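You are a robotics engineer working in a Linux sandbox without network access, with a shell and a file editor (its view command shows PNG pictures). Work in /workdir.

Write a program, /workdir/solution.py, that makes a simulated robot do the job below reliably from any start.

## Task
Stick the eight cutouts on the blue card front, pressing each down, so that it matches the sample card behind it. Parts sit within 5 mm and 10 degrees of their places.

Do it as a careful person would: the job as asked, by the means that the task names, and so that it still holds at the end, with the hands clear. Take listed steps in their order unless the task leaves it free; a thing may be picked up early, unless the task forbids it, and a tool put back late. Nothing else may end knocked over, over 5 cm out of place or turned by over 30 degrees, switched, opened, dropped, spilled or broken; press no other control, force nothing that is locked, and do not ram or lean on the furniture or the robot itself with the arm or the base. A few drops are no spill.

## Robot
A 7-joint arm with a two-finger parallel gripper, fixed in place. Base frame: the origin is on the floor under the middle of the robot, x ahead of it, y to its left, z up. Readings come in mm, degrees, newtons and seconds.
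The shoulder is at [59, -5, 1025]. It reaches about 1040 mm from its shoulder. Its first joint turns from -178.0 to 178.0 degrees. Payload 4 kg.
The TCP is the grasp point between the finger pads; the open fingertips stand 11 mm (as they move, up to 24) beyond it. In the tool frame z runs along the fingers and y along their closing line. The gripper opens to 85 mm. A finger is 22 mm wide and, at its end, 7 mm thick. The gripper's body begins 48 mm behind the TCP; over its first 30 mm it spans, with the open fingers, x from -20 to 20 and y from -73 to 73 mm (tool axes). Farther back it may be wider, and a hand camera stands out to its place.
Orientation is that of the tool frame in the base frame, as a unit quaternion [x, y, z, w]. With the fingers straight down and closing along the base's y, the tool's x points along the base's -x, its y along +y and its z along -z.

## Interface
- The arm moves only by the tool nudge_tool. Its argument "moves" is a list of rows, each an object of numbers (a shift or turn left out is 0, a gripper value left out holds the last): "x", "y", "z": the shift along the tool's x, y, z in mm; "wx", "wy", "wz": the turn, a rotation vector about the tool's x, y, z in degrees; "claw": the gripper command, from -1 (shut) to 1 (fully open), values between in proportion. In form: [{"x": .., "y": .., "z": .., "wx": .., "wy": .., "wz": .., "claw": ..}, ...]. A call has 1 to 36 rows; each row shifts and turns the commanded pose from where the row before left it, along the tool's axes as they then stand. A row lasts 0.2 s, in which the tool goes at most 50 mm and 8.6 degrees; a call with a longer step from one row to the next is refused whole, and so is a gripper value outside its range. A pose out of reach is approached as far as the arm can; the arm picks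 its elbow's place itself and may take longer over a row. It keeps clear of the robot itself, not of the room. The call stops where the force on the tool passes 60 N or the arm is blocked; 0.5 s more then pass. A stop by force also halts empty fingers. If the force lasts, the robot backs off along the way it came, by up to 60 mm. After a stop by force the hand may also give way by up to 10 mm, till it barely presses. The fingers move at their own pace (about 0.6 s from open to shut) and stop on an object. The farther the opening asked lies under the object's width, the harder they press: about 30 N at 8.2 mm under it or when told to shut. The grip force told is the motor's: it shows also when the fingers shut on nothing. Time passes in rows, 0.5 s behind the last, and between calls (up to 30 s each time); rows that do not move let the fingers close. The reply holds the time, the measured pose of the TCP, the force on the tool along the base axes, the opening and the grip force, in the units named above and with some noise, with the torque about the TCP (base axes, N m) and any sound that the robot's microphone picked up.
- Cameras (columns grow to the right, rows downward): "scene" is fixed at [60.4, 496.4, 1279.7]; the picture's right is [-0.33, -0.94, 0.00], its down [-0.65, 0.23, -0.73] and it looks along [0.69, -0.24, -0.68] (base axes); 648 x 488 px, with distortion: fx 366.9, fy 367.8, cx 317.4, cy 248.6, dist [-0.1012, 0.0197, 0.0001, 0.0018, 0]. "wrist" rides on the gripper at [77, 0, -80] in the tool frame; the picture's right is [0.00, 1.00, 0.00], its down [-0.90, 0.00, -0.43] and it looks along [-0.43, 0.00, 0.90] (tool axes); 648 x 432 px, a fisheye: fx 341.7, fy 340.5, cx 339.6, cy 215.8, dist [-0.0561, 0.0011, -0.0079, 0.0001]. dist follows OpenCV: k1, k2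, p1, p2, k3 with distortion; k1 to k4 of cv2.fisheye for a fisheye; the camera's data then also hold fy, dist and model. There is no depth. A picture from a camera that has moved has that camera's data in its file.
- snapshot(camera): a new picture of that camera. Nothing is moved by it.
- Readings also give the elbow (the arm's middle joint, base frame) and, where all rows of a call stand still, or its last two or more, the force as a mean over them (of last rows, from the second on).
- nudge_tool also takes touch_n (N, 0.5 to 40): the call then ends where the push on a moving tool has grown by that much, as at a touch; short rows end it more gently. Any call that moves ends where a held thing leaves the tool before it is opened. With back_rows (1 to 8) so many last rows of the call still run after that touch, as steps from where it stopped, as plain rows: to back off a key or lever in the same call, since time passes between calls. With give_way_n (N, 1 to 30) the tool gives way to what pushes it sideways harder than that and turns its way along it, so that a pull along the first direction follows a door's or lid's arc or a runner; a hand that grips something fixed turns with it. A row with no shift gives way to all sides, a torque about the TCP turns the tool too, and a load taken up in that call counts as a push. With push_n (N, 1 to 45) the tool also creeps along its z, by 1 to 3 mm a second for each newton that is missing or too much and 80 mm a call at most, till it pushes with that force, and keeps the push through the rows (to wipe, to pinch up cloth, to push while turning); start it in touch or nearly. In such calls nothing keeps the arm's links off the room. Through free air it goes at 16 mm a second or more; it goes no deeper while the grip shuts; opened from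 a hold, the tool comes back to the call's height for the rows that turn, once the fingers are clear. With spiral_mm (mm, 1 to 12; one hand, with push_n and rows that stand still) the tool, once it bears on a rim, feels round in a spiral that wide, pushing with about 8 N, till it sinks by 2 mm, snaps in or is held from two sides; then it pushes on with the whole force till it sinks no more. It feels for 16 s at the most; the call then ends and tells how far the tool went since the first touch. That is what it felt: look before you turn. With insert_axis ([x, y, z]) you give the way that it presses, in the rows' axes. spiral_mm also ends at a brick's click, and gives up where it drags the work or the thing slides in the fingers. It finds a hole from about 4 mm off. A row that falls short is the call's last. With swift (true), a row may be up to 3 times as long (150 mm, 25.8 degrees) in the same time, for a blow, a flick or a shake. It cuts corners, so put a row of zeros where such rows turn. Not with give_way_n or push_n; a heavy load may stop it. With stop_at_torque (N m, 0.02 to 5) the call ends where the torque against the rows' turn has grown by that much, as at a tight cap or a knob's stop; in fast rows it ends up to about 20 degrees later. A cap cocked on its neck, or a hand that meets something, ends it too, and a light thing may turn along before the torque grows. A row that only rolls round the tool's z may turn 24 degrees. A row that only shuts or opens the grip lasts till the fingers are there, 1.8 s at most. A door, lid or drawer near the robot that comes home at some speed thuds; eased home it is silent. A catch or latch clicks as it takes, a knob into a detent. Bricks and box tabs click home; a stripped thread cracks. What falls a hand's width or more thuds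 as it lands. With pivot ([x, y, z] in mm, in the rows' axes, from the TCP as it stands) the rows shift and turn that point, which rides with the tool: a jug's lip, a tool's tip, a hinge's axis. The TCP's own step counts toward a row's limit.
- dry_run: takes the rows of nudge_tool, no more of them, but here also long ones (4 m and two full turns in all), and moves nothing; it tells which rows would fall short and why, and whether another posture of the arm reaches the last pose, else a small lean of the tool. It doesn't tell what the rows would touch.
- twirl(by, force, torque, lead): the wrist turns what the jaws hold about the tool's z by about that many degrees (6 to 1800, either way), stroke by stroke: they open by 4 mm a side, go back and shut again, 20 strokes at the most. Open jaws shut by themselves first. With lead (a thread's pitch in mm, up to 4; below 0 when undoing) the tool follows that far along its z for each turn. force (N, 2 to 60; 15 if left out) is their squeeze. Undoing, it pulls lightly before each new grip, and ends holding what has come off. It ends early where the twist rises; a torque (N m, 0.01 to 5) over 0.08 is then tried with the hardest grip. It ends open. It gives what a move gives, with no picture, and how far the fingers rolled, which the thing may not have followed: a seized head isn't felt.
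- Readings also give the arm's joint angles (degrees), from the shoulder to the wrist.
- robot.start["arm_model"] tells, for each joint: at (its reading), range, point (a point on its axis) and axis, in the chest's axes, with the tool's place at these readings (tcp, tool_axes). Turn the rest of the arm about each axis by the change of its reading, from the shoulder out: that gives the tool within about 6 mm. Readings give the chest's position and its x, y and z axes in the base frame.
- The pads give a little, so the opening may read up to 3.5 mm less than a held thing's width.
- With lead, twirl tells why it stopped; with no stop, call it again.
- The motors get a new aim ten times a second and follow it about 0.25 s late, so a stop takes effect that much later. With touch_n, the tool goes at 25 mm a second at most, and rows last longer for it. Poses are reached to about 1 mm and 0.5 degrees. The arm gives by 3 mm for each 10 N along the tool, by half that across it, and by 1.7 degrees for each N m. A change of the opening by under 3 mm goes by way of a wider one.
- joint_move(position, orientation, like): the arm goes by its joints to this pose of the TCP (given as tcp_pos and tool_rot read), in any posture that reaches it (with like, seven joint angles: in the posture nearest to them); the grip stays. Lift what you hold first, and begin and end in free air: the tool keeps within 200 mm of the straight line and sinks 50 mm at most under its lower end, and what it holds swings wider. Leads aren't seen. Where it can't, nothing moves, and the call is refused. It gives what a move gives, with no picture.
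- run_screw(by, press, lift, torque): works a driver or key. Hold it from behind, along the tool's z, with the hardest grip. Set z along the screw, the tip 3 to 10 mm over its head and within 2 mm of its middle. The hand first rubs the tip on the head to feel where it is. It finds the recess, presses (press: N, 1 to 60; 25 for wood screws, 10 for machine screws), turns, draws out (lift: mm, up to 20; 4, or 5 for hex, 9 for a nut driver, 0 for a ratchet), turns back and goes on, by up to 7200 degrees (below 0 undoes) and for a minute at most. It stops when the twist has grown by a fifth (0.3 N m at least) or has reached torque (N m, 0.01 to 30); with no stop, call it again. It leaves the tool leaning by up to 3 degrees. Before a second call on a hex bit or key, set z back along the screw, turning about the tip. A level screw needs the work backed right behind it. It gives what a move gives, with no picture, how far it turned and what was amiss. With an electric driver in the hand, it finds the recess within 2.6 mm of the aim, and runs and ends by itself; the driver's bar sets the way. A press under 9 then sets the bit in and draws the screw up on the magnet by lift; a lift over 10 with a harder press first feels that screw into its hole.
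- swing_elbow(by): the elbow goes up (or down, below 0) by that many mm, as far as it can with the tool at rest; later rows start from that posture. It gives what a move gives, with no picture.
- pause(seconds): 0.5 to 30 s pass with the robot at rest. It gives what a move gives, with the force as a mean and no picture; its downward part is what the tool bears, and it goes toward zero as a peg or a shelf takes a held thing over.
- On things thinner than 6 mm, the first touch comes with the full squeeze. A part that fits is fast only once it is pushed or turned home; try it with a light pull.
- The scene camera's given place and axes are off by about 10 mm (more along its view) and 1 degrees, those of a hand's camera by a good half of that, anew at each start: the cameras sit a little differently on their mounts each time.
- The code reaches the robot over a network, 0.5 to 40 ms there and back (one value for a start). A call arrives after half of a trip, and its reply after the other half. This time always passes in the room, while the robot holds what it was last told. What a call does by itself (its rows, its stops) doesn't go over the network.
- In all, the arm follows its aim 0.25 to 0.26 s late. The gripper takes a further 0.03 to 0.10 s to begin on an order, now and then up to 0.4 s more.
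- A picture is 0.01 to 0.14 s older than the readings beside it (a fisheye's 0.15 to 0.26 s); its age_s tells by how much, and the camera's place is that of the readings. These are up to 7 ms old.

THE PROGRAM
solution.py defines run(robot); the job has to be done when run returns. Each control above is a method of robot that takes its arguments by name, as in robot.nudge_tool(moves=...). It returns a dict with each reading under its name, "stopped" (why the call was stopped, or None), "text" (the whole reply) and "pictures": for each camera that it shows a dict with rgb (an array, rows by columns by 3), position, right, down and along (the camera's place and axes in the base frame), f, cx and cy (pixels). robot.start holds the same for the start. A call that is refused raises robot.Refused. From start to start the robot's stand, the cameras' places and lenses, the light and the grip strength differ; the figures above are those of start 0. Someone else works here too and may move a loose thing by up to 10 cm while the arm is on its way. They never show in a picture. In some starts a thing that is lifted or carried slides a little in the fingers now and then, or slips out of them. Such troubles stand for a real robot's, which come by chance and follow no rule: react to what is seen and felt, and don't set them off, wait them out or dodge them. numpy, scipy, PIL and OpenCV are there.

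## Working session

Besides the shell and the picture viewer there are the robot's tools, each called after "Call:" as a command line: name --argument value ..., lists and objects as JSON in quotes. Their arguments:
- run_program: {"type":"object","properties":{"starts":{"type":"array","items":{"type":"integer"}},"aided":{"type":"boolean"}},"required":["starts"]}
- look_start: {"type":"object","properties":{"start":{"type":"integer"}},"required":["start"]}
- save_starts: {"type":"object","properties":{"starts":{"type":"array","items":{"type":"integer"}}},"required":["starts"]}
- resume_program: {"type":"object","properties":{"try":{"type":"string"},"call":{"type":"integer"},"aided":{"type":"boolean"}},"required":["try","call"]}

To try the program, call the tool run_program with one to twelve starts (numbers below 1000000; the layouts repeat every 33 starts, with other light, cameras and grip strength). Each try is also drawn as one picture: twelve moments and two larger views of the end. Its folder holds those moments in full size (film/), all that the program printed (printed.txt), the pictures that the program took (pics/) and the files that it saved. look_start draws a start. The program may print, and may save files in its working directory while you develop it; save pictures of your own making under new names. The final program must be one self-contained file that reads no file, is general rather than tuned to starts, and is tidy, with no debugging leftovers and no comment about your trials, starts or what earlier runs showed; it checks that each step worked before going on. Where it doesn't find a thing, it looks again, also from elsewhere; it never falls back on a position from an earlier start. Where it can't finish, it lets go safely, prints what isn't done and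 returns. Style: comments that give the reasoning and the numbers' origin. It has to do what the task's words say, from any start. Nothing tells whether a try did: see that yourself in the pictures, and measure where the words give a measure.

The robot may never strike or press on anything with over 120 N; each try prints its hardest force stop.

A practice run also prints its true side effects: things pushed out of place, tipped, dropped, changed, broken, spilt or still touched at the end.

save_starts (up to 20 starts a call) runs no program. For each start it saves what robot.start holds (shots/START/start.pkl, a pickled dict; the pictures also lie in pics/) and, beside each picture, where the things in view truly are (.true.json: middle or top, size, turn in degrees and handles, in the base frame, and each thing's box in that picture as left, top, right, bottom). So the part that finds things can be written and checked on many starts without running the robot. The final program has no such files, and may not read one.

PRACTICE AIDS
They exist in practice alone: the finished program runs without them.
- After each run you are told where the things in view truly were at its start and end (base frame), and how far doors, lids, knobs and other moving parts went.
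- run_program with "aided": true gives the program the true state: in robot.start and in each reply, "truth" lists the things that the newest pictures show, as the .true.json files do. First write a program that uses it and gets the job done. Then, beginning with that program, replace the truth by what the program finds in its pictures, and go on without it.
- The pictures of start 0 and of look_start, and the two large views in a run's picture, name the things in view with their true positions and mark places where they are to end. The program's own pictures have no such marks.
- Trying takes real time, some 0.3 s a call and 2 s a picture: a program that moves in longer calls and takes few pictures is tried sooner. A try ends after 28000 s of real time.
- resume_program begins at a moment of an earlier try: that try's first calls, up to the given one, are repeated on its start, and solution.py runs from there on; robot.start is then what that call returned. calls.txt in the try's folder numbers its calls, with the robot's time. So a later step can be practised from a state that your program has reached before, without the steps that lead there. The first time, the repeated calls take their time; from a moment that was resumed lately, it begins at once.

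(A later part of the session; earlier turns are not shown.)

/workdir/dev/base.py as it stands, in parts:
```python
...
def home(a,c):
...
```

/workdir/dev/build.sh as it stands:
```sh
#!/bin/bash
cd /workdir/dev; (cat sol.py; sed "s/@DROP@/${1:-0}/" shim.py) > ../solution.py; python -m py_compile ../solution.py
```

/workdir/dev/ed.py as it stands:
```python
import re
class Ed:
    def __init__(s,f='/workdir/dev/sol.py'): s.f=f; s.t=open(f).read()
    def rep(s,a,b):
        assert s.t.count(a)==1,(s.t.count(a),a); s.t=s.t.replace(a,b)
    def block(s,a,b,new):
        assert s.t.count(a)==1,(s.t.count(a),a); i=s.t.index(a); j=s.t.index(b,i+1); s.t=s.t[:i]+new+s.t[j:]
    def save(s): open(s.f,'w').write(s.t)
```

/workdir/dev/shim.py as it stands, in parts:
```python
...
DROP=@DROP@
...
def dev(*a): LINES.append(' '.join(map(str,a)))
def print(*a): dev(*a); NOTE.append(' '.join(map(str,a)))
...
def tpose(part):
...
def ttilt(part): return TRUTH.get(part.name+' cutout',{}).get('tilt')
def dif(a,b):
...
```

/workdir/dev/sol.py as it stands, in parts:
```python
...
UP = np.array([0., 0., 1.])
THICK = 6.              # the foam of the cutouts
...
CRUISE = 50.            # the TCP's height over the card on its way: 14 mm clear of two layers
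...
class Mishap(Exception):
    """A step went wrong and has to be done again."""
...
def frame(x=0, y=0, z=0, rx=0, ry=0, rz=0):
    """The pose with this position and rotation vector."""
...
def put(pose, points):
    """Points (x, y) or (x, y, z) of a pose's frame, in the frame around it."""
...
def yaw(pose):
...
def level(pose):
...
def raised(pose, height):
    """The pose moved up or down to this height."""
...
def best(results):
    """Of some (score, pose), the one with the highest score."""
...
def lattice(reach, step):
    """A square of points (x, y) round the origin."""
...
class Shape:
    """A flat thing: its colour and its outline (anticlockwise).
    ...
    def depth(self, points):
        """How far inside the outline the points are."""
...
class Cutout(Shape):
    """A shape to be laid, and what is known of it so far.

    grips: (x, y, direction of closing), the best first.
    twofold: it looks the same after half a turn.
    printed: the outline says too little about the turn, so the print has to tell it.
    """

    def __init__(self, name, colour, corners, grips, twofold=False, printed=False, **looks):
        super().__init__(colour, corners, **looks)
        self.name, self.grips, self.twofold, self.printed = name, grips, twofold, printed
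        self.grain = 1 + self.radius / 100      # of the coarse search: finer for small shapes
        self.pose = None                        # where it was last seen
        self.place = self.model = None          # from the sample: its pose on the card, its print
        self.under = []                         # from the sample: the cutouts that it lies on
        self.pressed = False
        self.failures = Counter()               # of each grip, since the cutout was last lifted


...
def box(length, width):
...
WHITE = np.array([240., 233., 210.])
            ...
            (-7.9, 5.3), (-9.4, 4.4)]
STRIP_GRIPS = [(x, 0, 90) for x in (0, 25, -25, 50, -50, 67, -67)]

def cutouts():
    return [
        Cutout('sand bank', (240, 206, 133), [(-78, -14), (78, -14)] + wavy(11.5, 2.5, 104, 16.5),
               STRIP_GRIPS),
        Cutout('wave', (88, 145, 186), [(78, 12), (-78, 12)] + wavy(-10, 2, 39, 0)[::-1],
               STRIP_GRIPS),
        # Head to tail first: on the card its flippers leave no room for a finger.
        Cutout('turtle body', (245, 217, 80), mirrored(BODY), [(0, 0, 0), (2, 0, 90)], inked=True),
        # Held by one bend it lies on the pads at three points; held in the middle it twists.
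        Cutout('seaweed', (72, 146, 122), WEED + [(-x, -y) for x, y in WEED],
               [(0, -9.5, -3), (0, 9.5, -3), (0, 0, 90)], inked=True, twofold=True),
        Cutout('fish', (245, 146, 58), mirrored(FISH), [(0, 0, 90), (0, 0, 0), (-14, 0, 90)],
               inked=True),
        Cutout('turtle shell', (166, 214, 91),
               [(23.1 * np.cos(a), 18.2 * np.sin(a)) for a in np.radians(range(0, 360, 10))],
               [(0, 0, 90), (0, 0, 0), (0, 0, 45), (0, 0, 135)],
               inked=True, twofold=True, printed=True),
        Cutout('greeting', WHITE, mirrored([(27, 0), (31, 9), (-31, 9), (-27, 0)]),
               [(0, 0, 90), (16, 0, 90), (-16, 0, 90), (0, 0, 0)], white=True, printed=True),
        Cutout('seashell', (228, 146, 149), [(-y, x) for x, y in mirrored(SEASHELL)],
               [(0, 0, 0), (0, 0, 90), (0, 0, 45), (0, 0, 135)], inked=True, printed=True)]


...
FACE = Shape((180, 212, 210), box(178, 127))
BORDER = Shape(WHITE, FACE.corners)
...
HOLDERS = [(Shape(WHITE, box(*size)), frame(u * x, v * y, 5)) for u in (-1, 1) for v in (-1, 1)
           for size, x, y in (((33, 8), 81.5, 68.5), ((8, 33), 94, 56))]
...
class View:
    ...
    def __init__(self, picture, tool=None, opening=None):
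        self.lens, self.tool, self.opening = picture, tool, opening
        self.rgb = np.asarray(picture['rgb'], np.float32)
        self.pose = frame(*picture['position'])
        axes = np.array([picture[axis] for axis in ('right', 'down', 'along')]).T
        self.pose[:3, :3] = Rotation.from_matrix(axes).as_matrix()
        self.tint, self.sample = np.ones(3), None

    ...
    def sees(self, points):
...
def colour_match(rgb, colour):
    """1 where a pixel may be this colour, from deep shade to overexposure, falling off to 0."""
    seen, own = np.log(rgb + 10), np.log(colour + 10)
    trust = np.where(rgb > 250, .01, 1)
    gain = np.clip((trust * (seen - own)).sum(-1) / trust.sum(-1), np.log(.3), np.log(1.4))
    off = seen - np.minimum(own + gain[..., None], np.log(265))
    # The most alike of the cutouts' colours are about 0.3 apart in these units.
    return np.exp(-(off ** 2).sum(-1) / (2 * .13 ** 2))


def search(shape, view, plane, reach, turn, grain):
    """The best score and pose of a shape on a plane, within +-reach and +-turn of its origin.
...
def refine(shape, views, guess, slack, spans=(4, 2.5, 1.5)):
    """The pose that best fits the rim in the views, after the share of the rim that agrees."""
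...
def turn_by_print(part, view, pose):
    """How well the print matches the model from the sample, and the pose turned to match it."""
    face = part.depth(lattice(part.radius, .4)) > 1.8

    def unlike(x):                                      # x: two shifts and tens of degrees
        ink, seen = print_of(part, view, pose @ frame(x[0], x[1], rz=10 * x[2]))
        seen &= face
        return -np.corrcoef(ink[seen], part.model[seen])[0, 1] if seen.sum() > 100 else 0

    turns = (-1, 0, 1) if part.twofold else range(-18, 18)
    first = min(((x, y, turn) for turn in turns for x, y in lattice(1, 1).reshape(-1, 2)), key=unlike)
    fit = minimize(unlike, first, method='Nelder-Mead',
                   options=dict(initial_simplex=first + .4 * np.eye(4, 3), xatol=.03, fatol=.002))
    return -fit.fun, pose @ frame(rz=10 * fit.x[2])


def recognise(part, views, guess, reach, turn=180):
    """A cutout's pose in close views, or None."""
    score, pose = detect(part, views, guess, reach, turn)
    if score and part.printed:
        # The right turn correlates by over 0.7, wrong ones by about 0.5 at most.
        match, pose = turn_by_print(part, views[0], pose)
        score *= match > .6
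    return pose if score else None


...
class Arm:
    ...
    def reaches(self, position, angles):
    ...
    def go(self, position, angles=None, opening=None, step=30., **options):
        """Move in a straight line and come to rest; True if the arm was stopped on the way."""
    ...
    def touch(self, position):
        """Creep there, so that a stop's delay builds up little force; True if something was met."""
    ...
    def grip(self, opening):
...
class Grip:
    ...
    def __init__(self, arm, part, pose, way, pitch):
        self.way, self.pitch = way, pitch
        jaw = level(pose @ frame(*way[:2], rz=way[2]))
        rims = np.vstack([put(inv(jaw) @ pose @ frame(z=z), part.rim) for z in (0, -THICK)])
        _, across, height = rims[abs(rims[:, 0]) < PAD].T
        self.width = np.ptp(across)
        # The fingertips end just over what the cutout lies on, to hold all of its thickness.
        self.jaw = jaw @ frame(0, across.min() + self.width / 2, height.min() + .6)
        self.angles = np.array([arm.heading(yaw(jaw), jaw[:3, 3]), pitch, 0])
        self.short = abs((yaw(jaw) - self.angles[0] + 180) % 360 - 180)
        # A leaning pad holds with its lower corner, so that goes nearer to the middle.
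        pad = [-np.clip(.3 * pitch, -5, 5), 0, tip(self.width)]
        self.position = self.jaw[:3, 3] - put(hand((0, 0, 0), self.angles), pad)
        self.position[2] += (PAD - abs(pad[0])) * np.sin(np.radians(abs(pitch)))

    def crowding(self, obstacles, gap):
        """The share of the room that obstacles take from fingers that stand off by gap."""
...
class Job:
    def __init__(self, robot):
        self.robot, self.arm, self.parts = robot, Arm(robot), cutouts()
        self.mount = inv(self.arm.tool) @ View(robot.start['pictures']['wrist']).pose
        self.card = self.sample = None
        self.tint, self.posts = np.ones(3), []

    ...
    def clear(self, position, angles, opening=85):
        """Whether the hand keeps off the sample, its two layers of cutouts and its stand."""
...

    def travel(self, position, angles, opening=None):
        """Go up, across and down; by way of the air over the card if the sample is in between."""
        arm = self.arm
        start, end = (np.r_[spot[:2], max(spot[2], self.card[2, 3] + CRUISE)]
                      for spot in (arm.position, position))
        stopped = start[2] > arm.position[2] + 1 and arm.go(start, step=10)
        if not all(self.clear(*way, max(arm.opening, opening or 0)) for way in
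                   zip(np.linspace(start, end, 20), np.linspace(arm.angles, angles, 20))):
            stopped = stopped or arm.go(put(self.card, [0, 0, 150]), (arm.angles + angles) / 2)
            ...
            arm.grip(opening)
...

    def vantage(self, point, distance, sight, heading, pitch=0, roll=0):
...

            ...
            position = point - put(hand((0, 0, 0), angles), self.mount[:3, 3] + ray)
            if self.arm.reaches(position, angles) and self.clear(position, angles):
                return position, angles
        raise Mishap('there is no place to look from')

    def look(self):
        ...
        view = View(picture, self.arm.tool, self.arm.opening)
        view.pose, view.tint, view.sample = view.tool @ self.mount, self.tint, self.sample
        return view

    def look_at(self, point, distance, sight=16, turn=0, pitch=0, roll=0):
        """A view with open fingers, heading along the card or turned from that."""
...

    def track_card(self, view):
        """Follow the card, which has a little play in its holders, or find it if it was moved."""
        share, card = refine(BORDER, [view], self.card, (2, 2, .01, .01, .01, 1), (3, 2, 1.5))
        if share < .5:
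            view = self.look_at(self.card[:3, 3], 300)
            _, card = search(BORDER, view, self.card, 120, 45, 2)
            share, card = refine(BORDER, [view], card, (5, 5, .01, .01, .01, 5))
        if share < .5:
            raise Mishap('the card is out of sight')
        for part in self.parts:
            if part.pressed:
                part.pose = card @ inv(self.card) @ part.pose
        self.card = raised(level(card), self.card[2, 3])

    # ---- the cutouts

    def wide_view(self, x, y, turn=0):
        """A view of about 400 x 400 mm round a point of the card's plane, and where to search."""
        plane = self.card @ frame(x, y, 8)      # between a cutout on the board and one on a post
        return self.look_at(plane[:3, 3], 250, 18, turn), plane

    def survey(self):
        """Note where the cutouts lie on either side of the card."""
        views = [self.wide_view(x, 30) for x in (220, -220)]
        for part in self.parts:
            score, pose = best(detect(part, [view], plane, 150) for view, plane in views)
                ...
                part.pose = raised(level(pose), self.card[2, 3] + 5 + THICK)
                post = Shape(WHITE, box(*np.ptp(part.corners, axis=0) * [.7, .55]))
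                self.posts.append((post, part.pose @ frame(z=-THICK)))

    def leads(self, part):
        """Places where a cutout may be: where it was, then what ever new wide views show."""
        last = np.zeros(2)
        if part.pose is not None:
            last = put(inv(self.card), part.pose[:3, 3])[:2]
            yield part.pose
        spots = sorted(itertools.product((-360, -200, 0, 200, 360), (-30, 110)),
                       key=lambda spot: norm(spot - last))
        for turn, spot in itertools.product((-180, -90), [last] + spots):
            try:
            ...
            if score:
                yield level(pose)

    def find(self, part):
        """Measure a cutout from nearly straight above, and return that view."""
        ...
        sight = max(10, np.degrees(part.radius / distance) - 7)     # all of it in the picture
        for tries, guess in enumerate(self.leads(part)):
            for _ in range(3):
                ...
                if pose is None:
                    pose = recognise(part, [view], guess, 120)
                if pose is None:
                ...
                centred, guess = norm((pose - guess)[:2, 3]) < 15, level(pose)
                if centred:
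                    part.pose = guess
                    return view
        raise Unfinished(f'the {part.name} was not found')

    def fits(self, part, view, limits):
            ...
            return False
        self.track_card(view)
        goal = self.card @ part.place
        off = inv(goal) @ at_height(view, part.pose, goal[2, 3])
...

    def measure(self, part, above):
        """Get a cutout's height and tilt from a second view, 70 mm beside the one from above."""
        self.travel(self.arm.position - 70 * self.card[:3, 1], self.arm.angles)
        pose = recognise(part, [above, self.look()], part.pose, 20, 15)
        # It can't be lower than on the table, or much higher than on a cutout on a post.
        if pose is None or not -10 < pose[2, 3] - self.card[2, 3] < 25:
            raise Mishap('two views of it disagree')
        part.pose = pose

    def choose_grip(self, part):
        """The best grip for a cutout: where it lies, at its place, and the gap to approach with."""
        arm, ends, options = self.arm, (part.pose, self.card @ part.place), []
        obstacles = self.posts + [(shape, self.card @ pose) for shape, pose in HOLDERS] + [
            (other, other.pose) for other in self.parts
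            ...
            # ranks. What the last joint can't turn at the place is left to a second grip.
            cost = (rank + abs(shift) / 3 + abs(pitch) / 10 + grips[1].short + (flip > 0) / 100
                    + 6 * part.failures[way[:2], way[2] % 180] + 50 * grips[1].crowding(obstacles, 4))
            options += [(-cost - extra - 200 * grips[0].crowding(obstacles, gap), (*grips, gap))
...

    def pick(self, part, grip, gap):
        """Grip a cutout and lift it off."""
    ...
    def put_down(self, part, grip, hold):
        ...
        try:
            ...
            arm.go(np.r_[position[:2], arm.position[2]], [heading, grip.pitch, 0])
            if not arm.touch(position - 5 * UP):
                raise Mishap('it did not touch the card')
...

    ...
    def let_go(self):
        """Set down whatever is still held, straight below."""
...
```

```bash
cd /workdir/dev; python - <<'E'
from ed import *
e=Ed()
# shade
e.rep("np.log(.3), np.log(1.4))","np.log(.2), np.log(1.4))")
# print turns
e.rep("""    printed: the outline says too little about the turn, so the print has to tell it.
""","""    doubts: the turns that the outline leaves in doubt, between which the print has to decide.
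""")
e.rep("twofold=False, printed=False, **looks","twofold=False, doubts=(), **looks")
e.rep("self.name, self.grips, self.twofold, self.printed = name, grips, twofold, printed","self.name, self.grips, self.twofold, self.doubts = name, grips, twofold, doubts")
e.rep("inked=True, twofold=True, printed=True)","inked=True, twofold=True, doubts=(-10, 0, 10))")
e.rep("white=True, printed=True)","white=True, doubts=(0, 180))")
e.rep("""               [(0, 0, 0), (0, 0, 90), (0, 0, 45), (0, 0, 135)], inked=True, printed=True)]""","""               [(0, 0, 0), (0, 0, 90), (0, 0, 45), (0, 0, 135)],
               inked=True, doubts=range(-180, 180, 10))]""")
e.block("    turns = (-1, 0, 1) if part.twofold","    fit = minimize(","""    shifts = lattice(1, 1).reshape(-1, 2)
    first = min(((x, y, turn / 10) for turn in part.doubts for x, y in shifts), key=unlike)
""")
e.rep("if score and part.printed:","if score and part.doubts:")
# measure
e.block("    def measure(self, part, above):","        pose = recognise(part, [above, self.look()]","""    def measure(self, part, above):
        \"\"\"Get a cutout's height and tilt from a second view, 70 mm beside the one from above.\"\"\"
        arm, rim = self.arm, put(part.pose, part.rim)
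        normals = part.normals @ part.pose[:3, :2].T
        # The step tells most where it runs across much of the rim that stays in sight.
        steps = [(((normals @ step) ** 2 * above.sees(rim - step)).sum(), step)
                 for step in (put(frame(rz=turn), (70, 0)) for turn in range(0, 360, 45))
                 if arm.reaches(arm.position + step, arm.angles)
                 and self.clear(arm.position + step, arm.angles)]
        if not steps:
            raise Mishap('there is no room for a second view')
        self.travel(arm.position + best(steps)[1], arm.angles)
""")
# card tracking
e.block("    def track_card(self, view):","    # ---- the cutouts","""    def track_card(self, view):
        \"\"\"Follow the card, which has a little play in its holders; False if it isn't there.\"\"\"
        share, card = refine(BORDER, [view], self.card, (2, 2, .01, .01, .01, 1), (3, 2, 1.5))
        if share > .5:
            self.shift_board(card)
        return share > .5

    def refind_card(self):
        \"\"\"Look for the card as far round its place as someone may have moved it.\"\"\"
        view = self.look_at(self.card[:3, 3], 300)
        _, card = search(BORDER, view, self.card, 120, 45, 2)
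        share, card = refine(BORDER, [view], card, (5, 5, .01, .01, .01, 5))
        if share < .5:
            raise Mishap('the card is out of sight')
        self.shift_board(card)

    def shift_board(self, card):
        \"\"\"Take in a new pose of the card. All else stands on the same board and goes with it.\"\"\"
        change = raised(level(card), self.card[2, 3]) @ inv(self.card)
        self.card, self.sample = change @ self.card, change @ self.sample
        for part in self.parts:
            if part.pose is not None:
                part.pose = change @ part.pose

""")
e.rep("""                post = Shape(WHITE, box(*np.ptp(part.corners, axis=0) * [.7, .55]))
                self.posts.append((post, part.pose @ frame(z=-THICK)))""","""                # Only the cutout shows, so 3 mm are added all round.
                post = Shape(WHITE, box(*np.ptp(part.corners, axis=0) * [.7, .55] + 6))
                self.fixtures.append((post, inv(self.card) @ part.pose @ frame(z=-THICK)))""")
e.rep("self.tint, self.posts = np.ones(3), []","self.tint, self.fixtures = np.ones(3), list(HOLDERS)")
e.rep("obstacles = self.posts + [(shape, self.card @ pose) for shape, pose in HOLDERS] + [","obstacles = [(shape, self.card @ pose) for shape, pose in self.fixtures] + [")
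e.block("    def leads(self, part):","        spots = sorted(","""    def leads(self, part):
        \"\"\"Places where a cutout may be, and how far round each to search.\"\"\"
        last = np.zeros(2)
        if part.pose is not None:
            yield part.pose, 15
            # It is gone, and perhaps the whole board with it.
            self.refind_card()
            last = put(inv(self.card), part.pose[:3, 3])[:2]
""")
e.rep("                yield level(pose)\n","                yield level(pose), 120\n")
e.rep("for tries, guess in enumerate(self.leads(part)):","for tries, (guess, reach) in enumerate(self.leads(part)):")
e.rep("pose = recognise(part, [view], guess, 120)","pose = recognise(part, [view], guess, reach)")
e.rep("""        self.track_card(view)
        goal""","""        if not self.track_card(view):
            self.refind_card()
            raise Mishap('the card had moved')
        goal""")
e.rep("if not arm.touch(position - 5 * UP):","if not arm.touch(position - 8 * UP):")
e.rep("STRIP_GRIPS = [(x, 0, 90) for x in (0, 25, -25, 50, -50, 67, -67)]","STRIP_GRIPS = [(x, 0, 90) for x in (0, 25, -25, 50, -50, 66, -66)]")
e.save()
E
grep -n "def fits" -A14 sol.py; grep -n "def strays" -A12 sol.py
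```

```text
874:    def fits(self, part, view, limits):
875-        """Whether a cutout, as just seen in this view, is within limits of its place."""
876-        if FACE.depth(put(inv(self.card), part.pose[:3, 3])) < 0:
877-            return False
878-        if not self.track_card(view):
879-            self.refind_card()
880-            raise Mishap('the card had moved')
881-        goal = self.card @ part.place
882-        off = inv(goal) @ at_height(view, part.pose, goal[2, 3])
883-        return norm(off[:2, 3]) < limits[0] and abs(yaw(off)) < limits[1]
884-
885-    def measure(self, part, above):
886-        """Get a cutout's height and tilt from a second view, 70 mm beside the one from above."""
887-        arm, rim = self.arm, put(part.pose, part.rim)
888-        normals = part.normals @ part.pose[:3, :2].T
1025:    def strays(self, parts):
1026-        """Those of the cutouts that a view of the whole card doesn't show in their places."""
1027-        view, strays = self.look_at(self.card[:3, 3], 200), []
1028-        for part in parts:
1029-            pose = recognise(part, [view], part.pose, 15, 30)
1030-            if pose is not None:
1031-                part.pose = level(pose)
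1032-            if pose is None or not self.fits(part, view, PASS):
1033-                strays.append(part)
1034-        return strays
1035-
1036-    def assemble(self):
1037-        """Lay all cutouts, the lower layer first, then once more those that were disturbed."""
```

```bash
cd /workdir/dev; python - <<'E'
from ed import *
e=Ed()
e.block("    def track_card(self, view):","    # ---- the cutouts","""    def track_card(self, view):
        \"\"\"Follow the card, which has a little play in its holders.\"\"\"
        share, card = refine(BORDER, [view], self.card, (2, 2, .01, .01, .01, 1), (3, 2, 1.5))
        if share > .5:
            self.card = raised(level(card), self.card[2, 3])
        else:
            self.track_board()

    def track_board(self):
        \"\"\"Find the card should someone have moved it. All else on its board goes with it.\"\"\"
        view = self.look_at(self.card[:3, 3], 300)
        _, card = search(BORDER, view, self.card, 120, 45, 2)
        share, card = refine(BORDER, [view], card, (5, 5, .01, .01, .01, 5))
        if share < .5:
            raise Mishap('the card is out of sight')
        change = raised(level(card), self.card[2, 3]) @ inv(self.card)
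        self.card, self.sample = change @ self.card, change @ self.sample
        for part in self.parts:
            if part.pose is not None:
                part.pose = change @ part.pose

""")
e.rep("            self.refind_card()\n            last","            self.track_board()\n            last")
e.rep("""        if FACE.depth(put(inv(self.card), part.pose[:3, 3])) < 0:
            return False
        if not self.track_card(view):
            self.refind_card()
            raise Mishap('the card had moved')
""","")
e.rep("""                if centred:
                    part.pose = guess
""","""                if centred:
                    if FACE.depth(put(inv(self.card), guess[:3, 3])) > 0:
                        self.track_card(view)
                    part.pose = guess
""")
e.rep("""        for part in parts:
            pose = recognise(part, [view], part.pose, 15, 30)""","""        self.track_card(view)
        for part in parts:
            pose = recognise(part, [view], part.pose, 15, 30)""")
e.block("        arm, rim = self.arm, put(part.pose, part.rim)","        pose = recognise(part, [above, self.look()]","""        position, rim = above.tool[:3, 3], put(part.pose, part.rim)
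        normals = part.normals @ part.pose[:3, :2].T
        # The step tells most where it runs across much of the rim that stays in sight.
        steps = [(((normals @ step) ** 2 * above.sees(rim - step)).sum(), step)
                 for step in (put(frame(rz=turn), (70, 0)) for turn in range(0, 360, 45))
                 if self.allows(position + step, above.angles)]
        if not steps:
            raise Mishap('there is no room for a second view')
        self.travel(position + best(steps)[1], above.angles)
""")
e.rep("""    def travel(self, position, angles, opening=None):""","""    def allows(self, position, angles):
        return self.arm.reaches(position, angles) and self.clear(position, angles)

    def travel(self, position, angles, opening=None):""")
e.rep("if self.arm.reaches(position, angles) and self.clear(position, angles):\n                return position","if self.allows(position, angles):\n                return position")
e.rep("""        view.pose, view.tint, view.sample = view.tool @ self.mount, self.tint, self.sample
""","""        view.pose, view.angles = view.tool @ self.mount, self.arm.angles
        view.tint, view.sample = self.tint, self.sample
""")
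e.rep("self.tint, self.sample = np.ones(3), None","self.tint, self.sample, self.angles = np.ones(3), None, None")
e.save()
E
cat > harness.py <<'E'


# ================================================================ DROP HARNESS (aided)
CYCLES=@CYC@
def assemble(self):
    rng=self.robot.rng; arm=self.arm; stats=[]
    for part in self.parts:
        CUR[0]=part.name; home=part.pose.copy()
        for cyc in range(CYCLES+1):
            ok=False; n=0
            try:
                for n in range(6):
                    try:
                        view=self.find(part); tilt0=ttilt(part); self.measure(part,view)
                        here,there,gap=self.choose_grip(part)
                        part.failures[here.way[:2], here.way[2] % 180] += 1
                        hold=self.pick(part,here,gap); part.failures.clear()
                        self.travel(np.r_[arm.position[:2],self.card[2,3]+CRUISE],arm.angles); self.look()
                        t=tpose(part); ok=True
                        dev('  HELD',part.name,'tilt before',tilt0,'after',ttilt(part),dif(arm.tool@hold,t))
                        stats.append((part.name,tilt0,n)); break
                    except Mishap as m:
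                        print(part.name,'tilt',ttilt(part),m); self.let_go()
            except Unfinished as u:
                print('FAIL',part.name,'tilt',ttilt(part),u)
            if not ok: stats.append((part.name,ttilt(part),'X')); break
            # drop it near its post
            off=rng.uniform(5,22)*put(frame(rz=rng.uniform(0,360)),(1,0)); 
            now=arm.tool@hold; want=frame(*off)@home@frame(rz=rng.uniform(-8,8))
            heading=arm.heading(arm.angles[0]+yaw(want)-yaw(now),arm.position)
            pos=want[:3,3]-put(frame(rz=heading-arm.angles[0]),now[:3,3]-arm.position); pos[2]=arm.position[2]
            try:
                arm.go(pos,[heading,arm.angles[1],0])
                if rng.random()<.4: arm.go(pos-rng.uniform(0,8)*UP)
            except Mishap: pass
            arm.held=None; part.pose=raised(level(arm.tool@hold),home[2,3]); arm.grip(arm.opening+14)
    builtins.print(' '.join(f'{n[-5:]}:{t}/{k}' for n,t,k in stats if k or (t or 0)>3), '|', len(stats),'picks')
Job.assemble=assemble
E
cat > hbuild.sh <<'E'
#!/bin/bash
cd /workdir/dev; (cat sol.py; sed "s/@DROP@/0/" shim.py; sed "s/@CYC@/${1:-3}/" harness.py) > ../solution.py; python -m py_compile ../solution.py
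E
chmod +x hbuild.sh; ./hbuild.sh 3; grep -n "_fits" -A3 shim.py | head
```

```text
57:def _fits(j,r,p,v,lim):
58-    if FACE.depth(put(inv(j.card),p.pose[:3,3]))<0: return
59-    g=j.card@p.place; dev('  fits',p.name,r,'seen',dif(g,at_height(v,p.pose,g[2,3])),'true',dif(g,tpose(p)),'card',j.card[:2,3],round(yaw(j.card),1))
60:wrap(Job,'fits',_fits)
61-wrap(Job,'measure',lambda j,r,p,v:dev(f'{j.robot.t:.0f}s call {j.robot.n} log {len(LOG)-1} measure',p.name,'err',dif(tpose(p),p.pose),'tilt %.0f true'%np.degrees(np.arccos(min(1,p.pose[2,2]))),ttilt(p),'at',dif(j.card,p.pose)))
62-wrap(Job,'choose_grip',lambda j,r,p:dev('  grip',np.array(r[0].way),r[0].angles,'gap',r[2],'width %.1f'%r[0].width))
63-def _pick(j,r,p,g,gap):
```

Call:
run_program --starts '[1,2,8]' --aided true

```text
start 1: the program ran to its end; ended at 988 s after 538 calls; force stops 0; side effects: none; picture: runs/019_start1/film.png
truly, at the start (base frame, mm): sand bank cutout middle [325.0, 445.0, 759.0], turned -45.0 degrees; wave cutout middle [629.0, 141.0, 759.0], turned -45.0 degrees; turtle body cutout middle [668.0, 216.0, 759.0], turned -45.0 degrees; seaweed cutout middle [731.0, 152.0, 759.0], turned -45.0 degrees; fish cutout middle [410.0, 467.0, 759.0], turned -45.0 degrees; turtle shell cutout middle [346.0, 530.0, 759.0], turned -45.0 degrees; greeting cutout middle [428.0, 548.0, 759.0], turned -45.0 degrees; seashell cutout middle [739.0, 251.0, 759.0], turned -45.0 degrees; blue card front middle [509.0, 325.0, 750.0], turned -45.0 degrees; card project board middle [544.0, 361.0, 748.0], turned -45.0 degrees
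truly, at the end (base frame, mm): sand bank cutout middle [319.0, 431.0, 756.0], turned -46.0 degrees; wave cutout middle [622.0, 133.0, 757.0], turned -40.0 degrees; turtle body cutout middle [678.0, 201.0, 758.0], turned -49.0 degrees; seaweed cutout middle [714.0, 173.0, 752.0], turned 136.0 degrees; fish cutout middle [511.0, 457.0, 752.0], turned -49.0 degrees; turtle shell cutout middle [364.0, 516.0, 758.0], turned -41.0 degrees; greeting cutout middle [432.0, 564.0, 758.0], turned 136.0 degrees; seashell cutout middle [748.0, 254.0, 758.0], turned -50.0 degrees; sample card middle [621.0, 436.0, 807.0], turned -45.0 degrees; card project board middle [547.0, 362.0, 748.0], turned -45.0 degrees; blue card front middle [511.0, 327.0, 750.0], turned -45.0 degrees
 bank:13/0 wave:16/0  body:12/0  body:14/0  body:12/0 aweed:180/X fish:27/0 fish:16/0 fish:0/X shell:14/0 shell:15/0 eting:90/X shell:34/0 | 28 picks
FAIL seaweed tilt 180 the seaweed was not found; fish tilt 43 the fingers did not close on it; FAIL fish tilt 0 the fish is out of reach; greeting tilt 37 it slipped out of the fingers; FAIL greeting tilt 90 the greeting was not found; All eight cutouts are pressed down in their places.
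cpu 216 pictures 156 fmax 7

start 2: the program ran to its end; ended at 861 s after 521 calls; force stops 0; side effects: none; picture: runs/019_start2/film.png
truly, at the start (base frame, mm): sand bank cutout middle [290.0, 481.0, 759.0], turned -45.0 degrees; wave cutout middle [594.0, 177.0, 759.0], turned -45.0 degrees; turtle body cutout middle [632.0, 251.0, 759.0], turned -45.0 degrees; seaweed cutout middle [696.0, 187.0, 759.0], turned -45.0 degrees; fish cutout middle [374.0, 502.0, 759.0], turned -45.0 degrees; turtle shell cutout middle [311.0, 566.0, 759.0], turned -45.0 degrees; greeting cutout middle [392.0, 583.0, 759.0], turned -45.0 degrees; seashell cutout middle [703.0, 286.0, 759.0], turned -45.0 degrees; blue card front middle [474.0, 361.0, 750.0], turned -45.0 degrees; card project board middle [509.0, 396.0, 748.0], turned -45.0 degrees; sample card middle [583.0, 470.0, 807.0], turned -45.0 degrees
truly, at the end (base frame, mm): sand bank cutout middle [293.0, 494.0, 758.0], turned -46.0 degrees; wave cutout middle [593.0, 161.0, 757.0], turned -46.0 degrees; turtle body cutout middle [641.0, 264.0, 758.0], turned -46.0 degrees; seaweed cutout middle [719.0, 196.0, 756.0], turned -29.0 degrees; fish cutout middle [397.0, 496.0, 755.0], turned -49.0 degrees; greeting cutout middle [406.0, 597.0, 752.0], turned -41.0 degrees; seashell cutout middle [703.0, 270.0, 756.0], turned -71.0 degrees; sample card middle [583.0, 470.0, 807.0], turned -45.0 degrees; card project board middle [509.0, 396.0, 748.0], turned -45.0 degrees; blue card front middle [474.0, 361.0, 750.0], turned -45.0 degrees
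 bank:27/0  bank:18/0 wave:23/0  body:13/0  body:13/0 aweed:15/0 aweed:34/0 fish:28/0 fish:13/0 fish:28/0 shell:21/1 shell:22/0 shell:14/0 eting:23/0 eting:26/0 shell:30/0 | 32 picks
turtle shell tilt 15 the fingers did not close on it; All eight cutouts are pressed down in their places.
cpu 135 pictures 119 fmax 5

start 8: the program ran to its end; ended at 790 s after 492 calls; force stops 0; side effects: none; picture: runs/019_start8/film.png
truly, at the start (base frame, mm): sand bank cutout middle [361.0, 339.0, 759.0], turned -45.0 degrees; wave cutout middle [665.0, 35.0, 759.0], turned -45.0 degrees; turtle body cutout middle [703.0, 110.0, 759.0], turned -45.0 degrees; seaweed cutout middle [767.0, 46.0, 759.0], turned -45.0 degrees; fish cutout middle [445.0, 361.0, 759.0], turned -45.0 degrees; turtle shell cutout middle [382.0, 424.0, 759.0], turned -45.0 degrees; greeting cutout middle [463.0, 442.0, 759.0], turned -45.0 degrees; seashell cutout middle [774.0, 145.0, 759.0], turned -45.0 degrees
truly, at the end (base frame, mm): sand bank cutout middle [341.0, 333.0, 757.0], turned -50.0 degrees; wave cutout middle [658.0, 34.0, 759.0], turned -40.0 degrees; turtle body cutout middle [700.0, 89.0, 758.0], turned -42.0 degrees; seaweed cutout middle [773.0, 66.0, 756.0], turned -57.0 degrees; fish cutout middle [428.0, 373.0, 757.0], turned -50.0 degrees; turtle shell cutout middle [381.0, 403.0, 757.0], turned -40.0 degrees; greeting cutout middle [483.0, 446.0, 752.0], turned 133.0 degrees; seashell cutout middle [782.0, 136.0, 757.0], turned -60.0 degrees; sample card middle [654.0, 328.0, 807.0], turned -45.0 degrees; card project board middle [580.0, 255.0, 748.0], turned -45.0 degrees; blue card front middle [545.0, 219.0, 750.0], turned -45.0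 degrees
 bank:12/0  bank:20/0 wave:24/0  body:11/0 aweed:13/0 aweed:31/0 fish:15/0 fish:46/0 shell:18/0 eting:26/0 eting:23/0 shell:24/0 shell:30/0 shell:40/0 | 32 picks
All eight cutouts are pressed down in their places.
cpu 113 pictures 108 fmax 5
```

```bash
cd /workdir/runs; grep -n -B4 -A4 -E "did not close|slipped|FAIL" 019_start1/dev.txt 019_start2/dev.txt | cut -c1-190 | cut -d/ -f2-; echo; grep -h HELD 019*/dev.txt | awk '{print}' | grep -v "before 0 after [0-3] " | cut -c1-120
```

```text
dev.txt-62-  not recognised seaweed 15 log 62 guess off [ 349.3   74.4   -1.2 -142.7] tilt 180
dev.txt-63-  not recognised seaweed 120 log 62 guess off [ 349.3   74.4   -1.2 -142.7] tilt 180
dev.txt-64-  not recognised seaweed 15 log 73 guess off [ 160.9  -27.3    3.1 -159.9] tilt 180
dev.txt-65-  not recognised seaweed 120 log 73 guess off [ 160.9  -27.3    3.1 -159.9] tilt 180
dev.txt:66:FAIL seaweed tilt 180 the seaweed was not found
dev.txt-67-475s call 276 log 79 measure fish err [-0.3  0.1  0.5 -0.1] tilt 1 true 0 at [-170.3   29.9   11.5   -0.1]
dev.txt-68-  grip [0. 0. 0.] [-45.1   0.    0. ] gap 6 width 19.7
dev.txt-69-  held 19.3
dev.txt-70-  HELD fish tilt before 0 after 6 [0.  0.9 0.  1.1]
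--
dev.txt-77-  held 19.1
dev.txt-78-  HELD fish tilt before 16 after 18 [-1.4  0.7  0.7  1.8]
dev.txt-79-540s call 319 log 88 measure fish err [ 0.2  1.8 -1.1  0.6] tilt 45 true 43 at [-167.8   39.4    8.9    1.6]
dev.txt-80-  grip [  0.   0. -90.] [-132.8    0.     0. ] gap 6 width 34.1
dev.txt:81:fish tilt 43 the fingers did not close on it
dev.txt-82-  not recognised fish 15 log 89 guess off [-71.8 -56.4   4.9   5.6] tilt 0
dev.txt-83-  not recognised fish 15 log 89 guess off [-71.8 -56.4   4.9   5.6] tilt 0
dev.txt-84-574s call 336 log 93 measure fish err [0.5 0.4 0.4 0.1] tilt 1 true 0 at [-92.9  91.2   4.4  -3.8]
dev.txt:85:FAIL fish tilt 0 the fish is out of reach
dev.txt-86-580s call 340 log 95 measure turtle shell err [ 0.  -0.  -0.8  0.2] tilt 1 true 0 at [-260.3   29.7   10.2    0.3]
dev.txt-87-  grip [0. 0. 0.] [-44.8   0.    0. ] gap 6 width 36.4
dev.txt-88-  held 35.9
dev.txt-89-  HELD turtle shell tilt before 0 after 3 [-0.1 -0.   1.2 -0.2]
--
dev.txt-104-  held 18.1
dev.txt-105-  HELD greeting tilt before 0 after 3 [ -0.3  -0.3   0.1 179.2]
dev.txt-106-701s call 411 log 110 measure greeting err [  0.4  -2.2  -2.2 179.6] tilt 36 true 37 at [-225.5  111.1    6.9    1.7]
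dev.txt-107-  grip [-24.   0.   0.] [-43.4   0.    0. ] gap 6 width 18.0
dev.txt:108:greeting tilt 37 it slipped out of the fingers
dev.txt-109-  not recognised greeting 15 log 111 guess off [   1.2    2.8   -3.2 -179.4] tilt 90
dev.txt-110-  not recognised greeting 15 log 111 guess off [   1.2    2.8   -3.2 -179.4] tilt 90
dev.txt-111-  not recognised greeting 15 log 114 guess off [-36.7 158.3  -0.5  16.6] tilt 90
dev.txt-112-  not recognised greeting 120 log 114 guess off [-36.7 158.3  -0.5  16.6] tilt 90
--
dev.txt-125-  not recognised greeting 15 log 138 guess off [-46.  158.9  -1.2   7.2] tilt 90
dev.txt-126-  not recognised greeting 120 log 138 guess off [-46.  158.9  -1.2   7.2] tilt 90
dev.txt-127-  not recognised greeting 15 log 140 guess off [-406.8  168.3   -2.   167.2] tilt 90
dev.txt-128-  not recognised greeting 120 log 140 guess off [-406.8  168.3   -2.   167.2] tilt 90
dev.txt:129:FAIL greeting tilt 90 the greeting was not found
dev.txt-130-897s call 488 log 145 measure seashell err [ 0.1  0.8 -0.3  3.8] tilt 1 true 0 at [215.1 110.1  10.7   4.1]
dev.txt-131-  grip [  0.   0. -90.] [-131.2    3.     0. ] gap 6 width 20.3
dev.txt-132-  held 20.2
dev.txt-133-  HELD seashell tilt before 0 after 0 [ 1.5 -0.4  1.1 -4.8]
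--
dev.txt-90-  not recognised turtle shell 15 log 75 guess off [-1.  12.3  1.   0.3] tilt 15
dev.txt-91-  not recognised turtle shell 15 log 75 guess off [-1.  12.3  1.   0.3] tilt 15
dev.txt-92-555s call 345 log 79 measure turtle shell err [ 0.9  0.1 -1.6  0.4] tilt 14 true 15 at [-237.7   20.5    8.5    5.4]
dev.txt-93-  grip [  0.   0. -45.] [-85.7   0.    0. ] gap 6 width 42.0
dev.txt:94:turtle shell tilt 15 the fingers did not close on it
dev.txt-95-  not recognised turtle shell 15 log 80 guess off [ 5.3  4.9 -1.6 23.4] tilt 21
dev.txt-96-  not recognised turtle shell 15 log 80 guess off [ 5.3  4.9 -1.6 23.4] tilt 21
dev.txt-97-590s call 361 log 84 measure turtle shell err [ 0.4 -1.   0.4  0.2] tilt 21 true 21 at [-244.    16.9   10.4  -17.9]
dev.txt-98-  grip [  5.7  -5.7 -45. ] [-107.3    0.     0. ] gap 6 width 41.6

  HELD sand bank tilt before 0 after 4 [ 0.2  0.8  0.7 -2.1]
  HELD sand bank tilt before 13 after 12 [ 0.  -0.9  1.1  0.9]
  HELD wave tilt before 16 after 16 [-0.2  0.5 -0.   0.1]
  HELD turtle body tilt before 12 after 13 [-0.9 -1.1  0.8 -0.8]
  HELD turtle body tilt before 14 after 15 [ 0.8 -1.   1.8  0.5]
  HELD turtle body tilt before 12 after 17 [ 0.6 -0.   4.  -1.5]
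  HELD fish tilt before 0 after 6 [0.  0.9 0.  1.1]
  HELD fish tilt before 27 after 27 [-0.4  0.6 -0.6  0.6]
  HELD fish tilt before 16 after 18 [-1.4  0.7  0.7  1.8]
  HELD turtle shell tilt before 14 after 14 [-1.1 -1.1  0.1 -0.6]
  HELD turtle shell tilt before 15 after 16 [-0.8 -0.5  2.4  0.3]
  HELD seashell tilt before 34 after 33 [ 2.3 -0.5  0.2  7.5]
  HELD sand bank tilt before 0 after 4 [ 0.5 -1.6  0.8 -1.1]
  HELD sand bank tilt before 27 after 26 [ 0.2 -1.5  0.7  0. ]
  HELD sand bank tilt before 18 after 19 [-0.1 -0.1  0.5  0.2]
  HELD wave tilt before 0 after 6 [ 0.  -3.1  0.4 -2. ]
  HELD wave tilt before 23 after 21 [ 0.7 -1.2 -0.1 -0.2]
  HELD turtle body tilt before 0 after 4 [ 1.4  0.1  1.3 -0. ]
  HELD turtle body tilt before 13 after 13 [-0.4  1.6  1.  -0.2]
  HELD turtle body tilt before 13 after 14 [-0.3  0.2  0.9 -0.1]
  HELD seaweed tilt before 15 after 15 [ 1.1  0.7  2.3 -9. ]
  HELD seaweed tilt before 34 after 31 [ 1.6  0.6 -0.4 -0.5]
  HELD fish tilt before 28 after 31 [-1.9 -3.   0.5  0.1]
  HELD fish tilt before 13 after 21 [-0.8 -2.   1.9 -2.4]
  HELD fish tilt before 28 after 28 [ 1.6  2.8  1.1 -1. ]
  HELD turtle shell tilt before 0 after 5 [-0.3 -3.1  2.  -1.2]
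  HELD turtle shell tilt before 21 after 20 [-0.7  1.2 -0.7  0.3]
  HELD turtle shell tilt before 22 after 24 [-1.4  1.7  1.1  0.8]
  HELD turtle shell tilt before 14 after 14 [ 0.4 -0.2 -0.1 -0.6]
  HELD greeting tilt before 23 after 29 [-0.   0.2 -0.4 -0.7]
  HELD greeting tilt before 26 after 25 [-1.3  0.8  2.9  2.4]
  HELD seashell tilt before 30 after 32 [1.1 1.1 0.5 6.9]
  HELD sand bank tilt before 12 after 12 [-0.2 -0.3  0.9  1. ]
  HELD sand bank tilt before 20 after 20 [-0.6  1.1  0.2 -0.2]
  HELD wave tilt before 24 after 21 [ 0.4  1.6  1.4 -0.1]
  HELD turtle body tilt before 11 after 12 [ 1.6  0.2 -0.3 -0.4]
  HELD seaweed tilt before 13 after 13 [ 0.5 -0.8 -0.3  2. ]
  HELD seaweed tilt before 31 after 29 [ 2.   0.6 -0.4  0.1]
  HELD fish tilt before 0 after 5 [-0.5  0.8  0.8  0.9]
  HELD fish tilt before 15 after 11 [-1.8 -0.4  0.6  1.1]
  HELD fish tilt before 46 after 43 [0.2 3.2 0.2 0.6]
  HELD turtle shell tilt before 18 after 21 [ 0.9 -1.2  2.5 -0.3]
  HELD greeting tilt before 0 after 7 [  -0.4    1.     0.8 -179.3]
  HELD greeting tilt before 26 after 31 [  0.6   1.9   0.4 179.2]
  HELD greeting tilt before 23 after 1 [   0.2   -0.4   -1.3 -179.1]
  HELD seashell tilt before 24 after 29 [-2.   0.2  1.5  0.5]
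  HELD seashell tilt before 30 after 28 [ 1.3 -2.1  1.4 -0.1]
  HELD seashell tilt before 40 after 39 [ 0.3 -5.2  1.2  3.6]
```

```bash
cd /workdir/dev; python - <<'E'
from ed import *
e=Ed()
e.rep("""        self.width = np.ptp(across)
""","""        self.width = np.ptp(across)
        # Squeezed along a slope that is steeper than its diagonal, a cutout tends to rear up.
        slope = np.arcsin(abs(jaw[:3, 1] @ pose[:3, 2]))
        self.skew = max(np.degrees(slope - np.arctan(THICK / self.width)), 0)
""")
e.rep("""            cost = (rank + abs(shift) / 3 + abs(pitch) / 10 + grips[1].short + (flip > 0) / 100
                    + 6 * part.failures[way[:2], way[2] % 180] + 50 * grips[1].crowding(obstacles, 4))""",
"""            cost = (rank + abs(shift) / 3 + abs(pitch) / 10 + (grips[0].skew / 6) ** 2
                    + 6 * part.failures[way[:2], way[2] % 180] + (flip > 0) / 100
                    + grips[1].short + 50 * grips[1].crowding(obstacles, 4))""")
e.save()
E
cat > chk.py <<'E'
# end errors from the dev logs of aided runs
import sys,re,glob
for d in sorted(glob.glob('/workdir/runs/'+sys.argv[1]+'_*')):
    t=open(d+'/dev.txt').read().split('\n'); last={}
    for l in t:
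        m=re.match(r'  fits (.*) (True|False) seen (\[.*\]) true (\[.*\]|None) card',l)
        if m and m[4]!='None': last[m[1]]=[float(x) for x in m[4][1:-1].split()]
    print(d[14:],'re-laid',sum('False' in l for l in t if l.startswith('  fits')),'unrec',sum('not recog' in l for l in t),' '.join('%s %.1f/%.0f'%(k[-5:],(v[0]**2+v[1]**2)**.5,v[3]) for k,v in last.items()))
E
./build.sh 0
```

```text
(no output)
```

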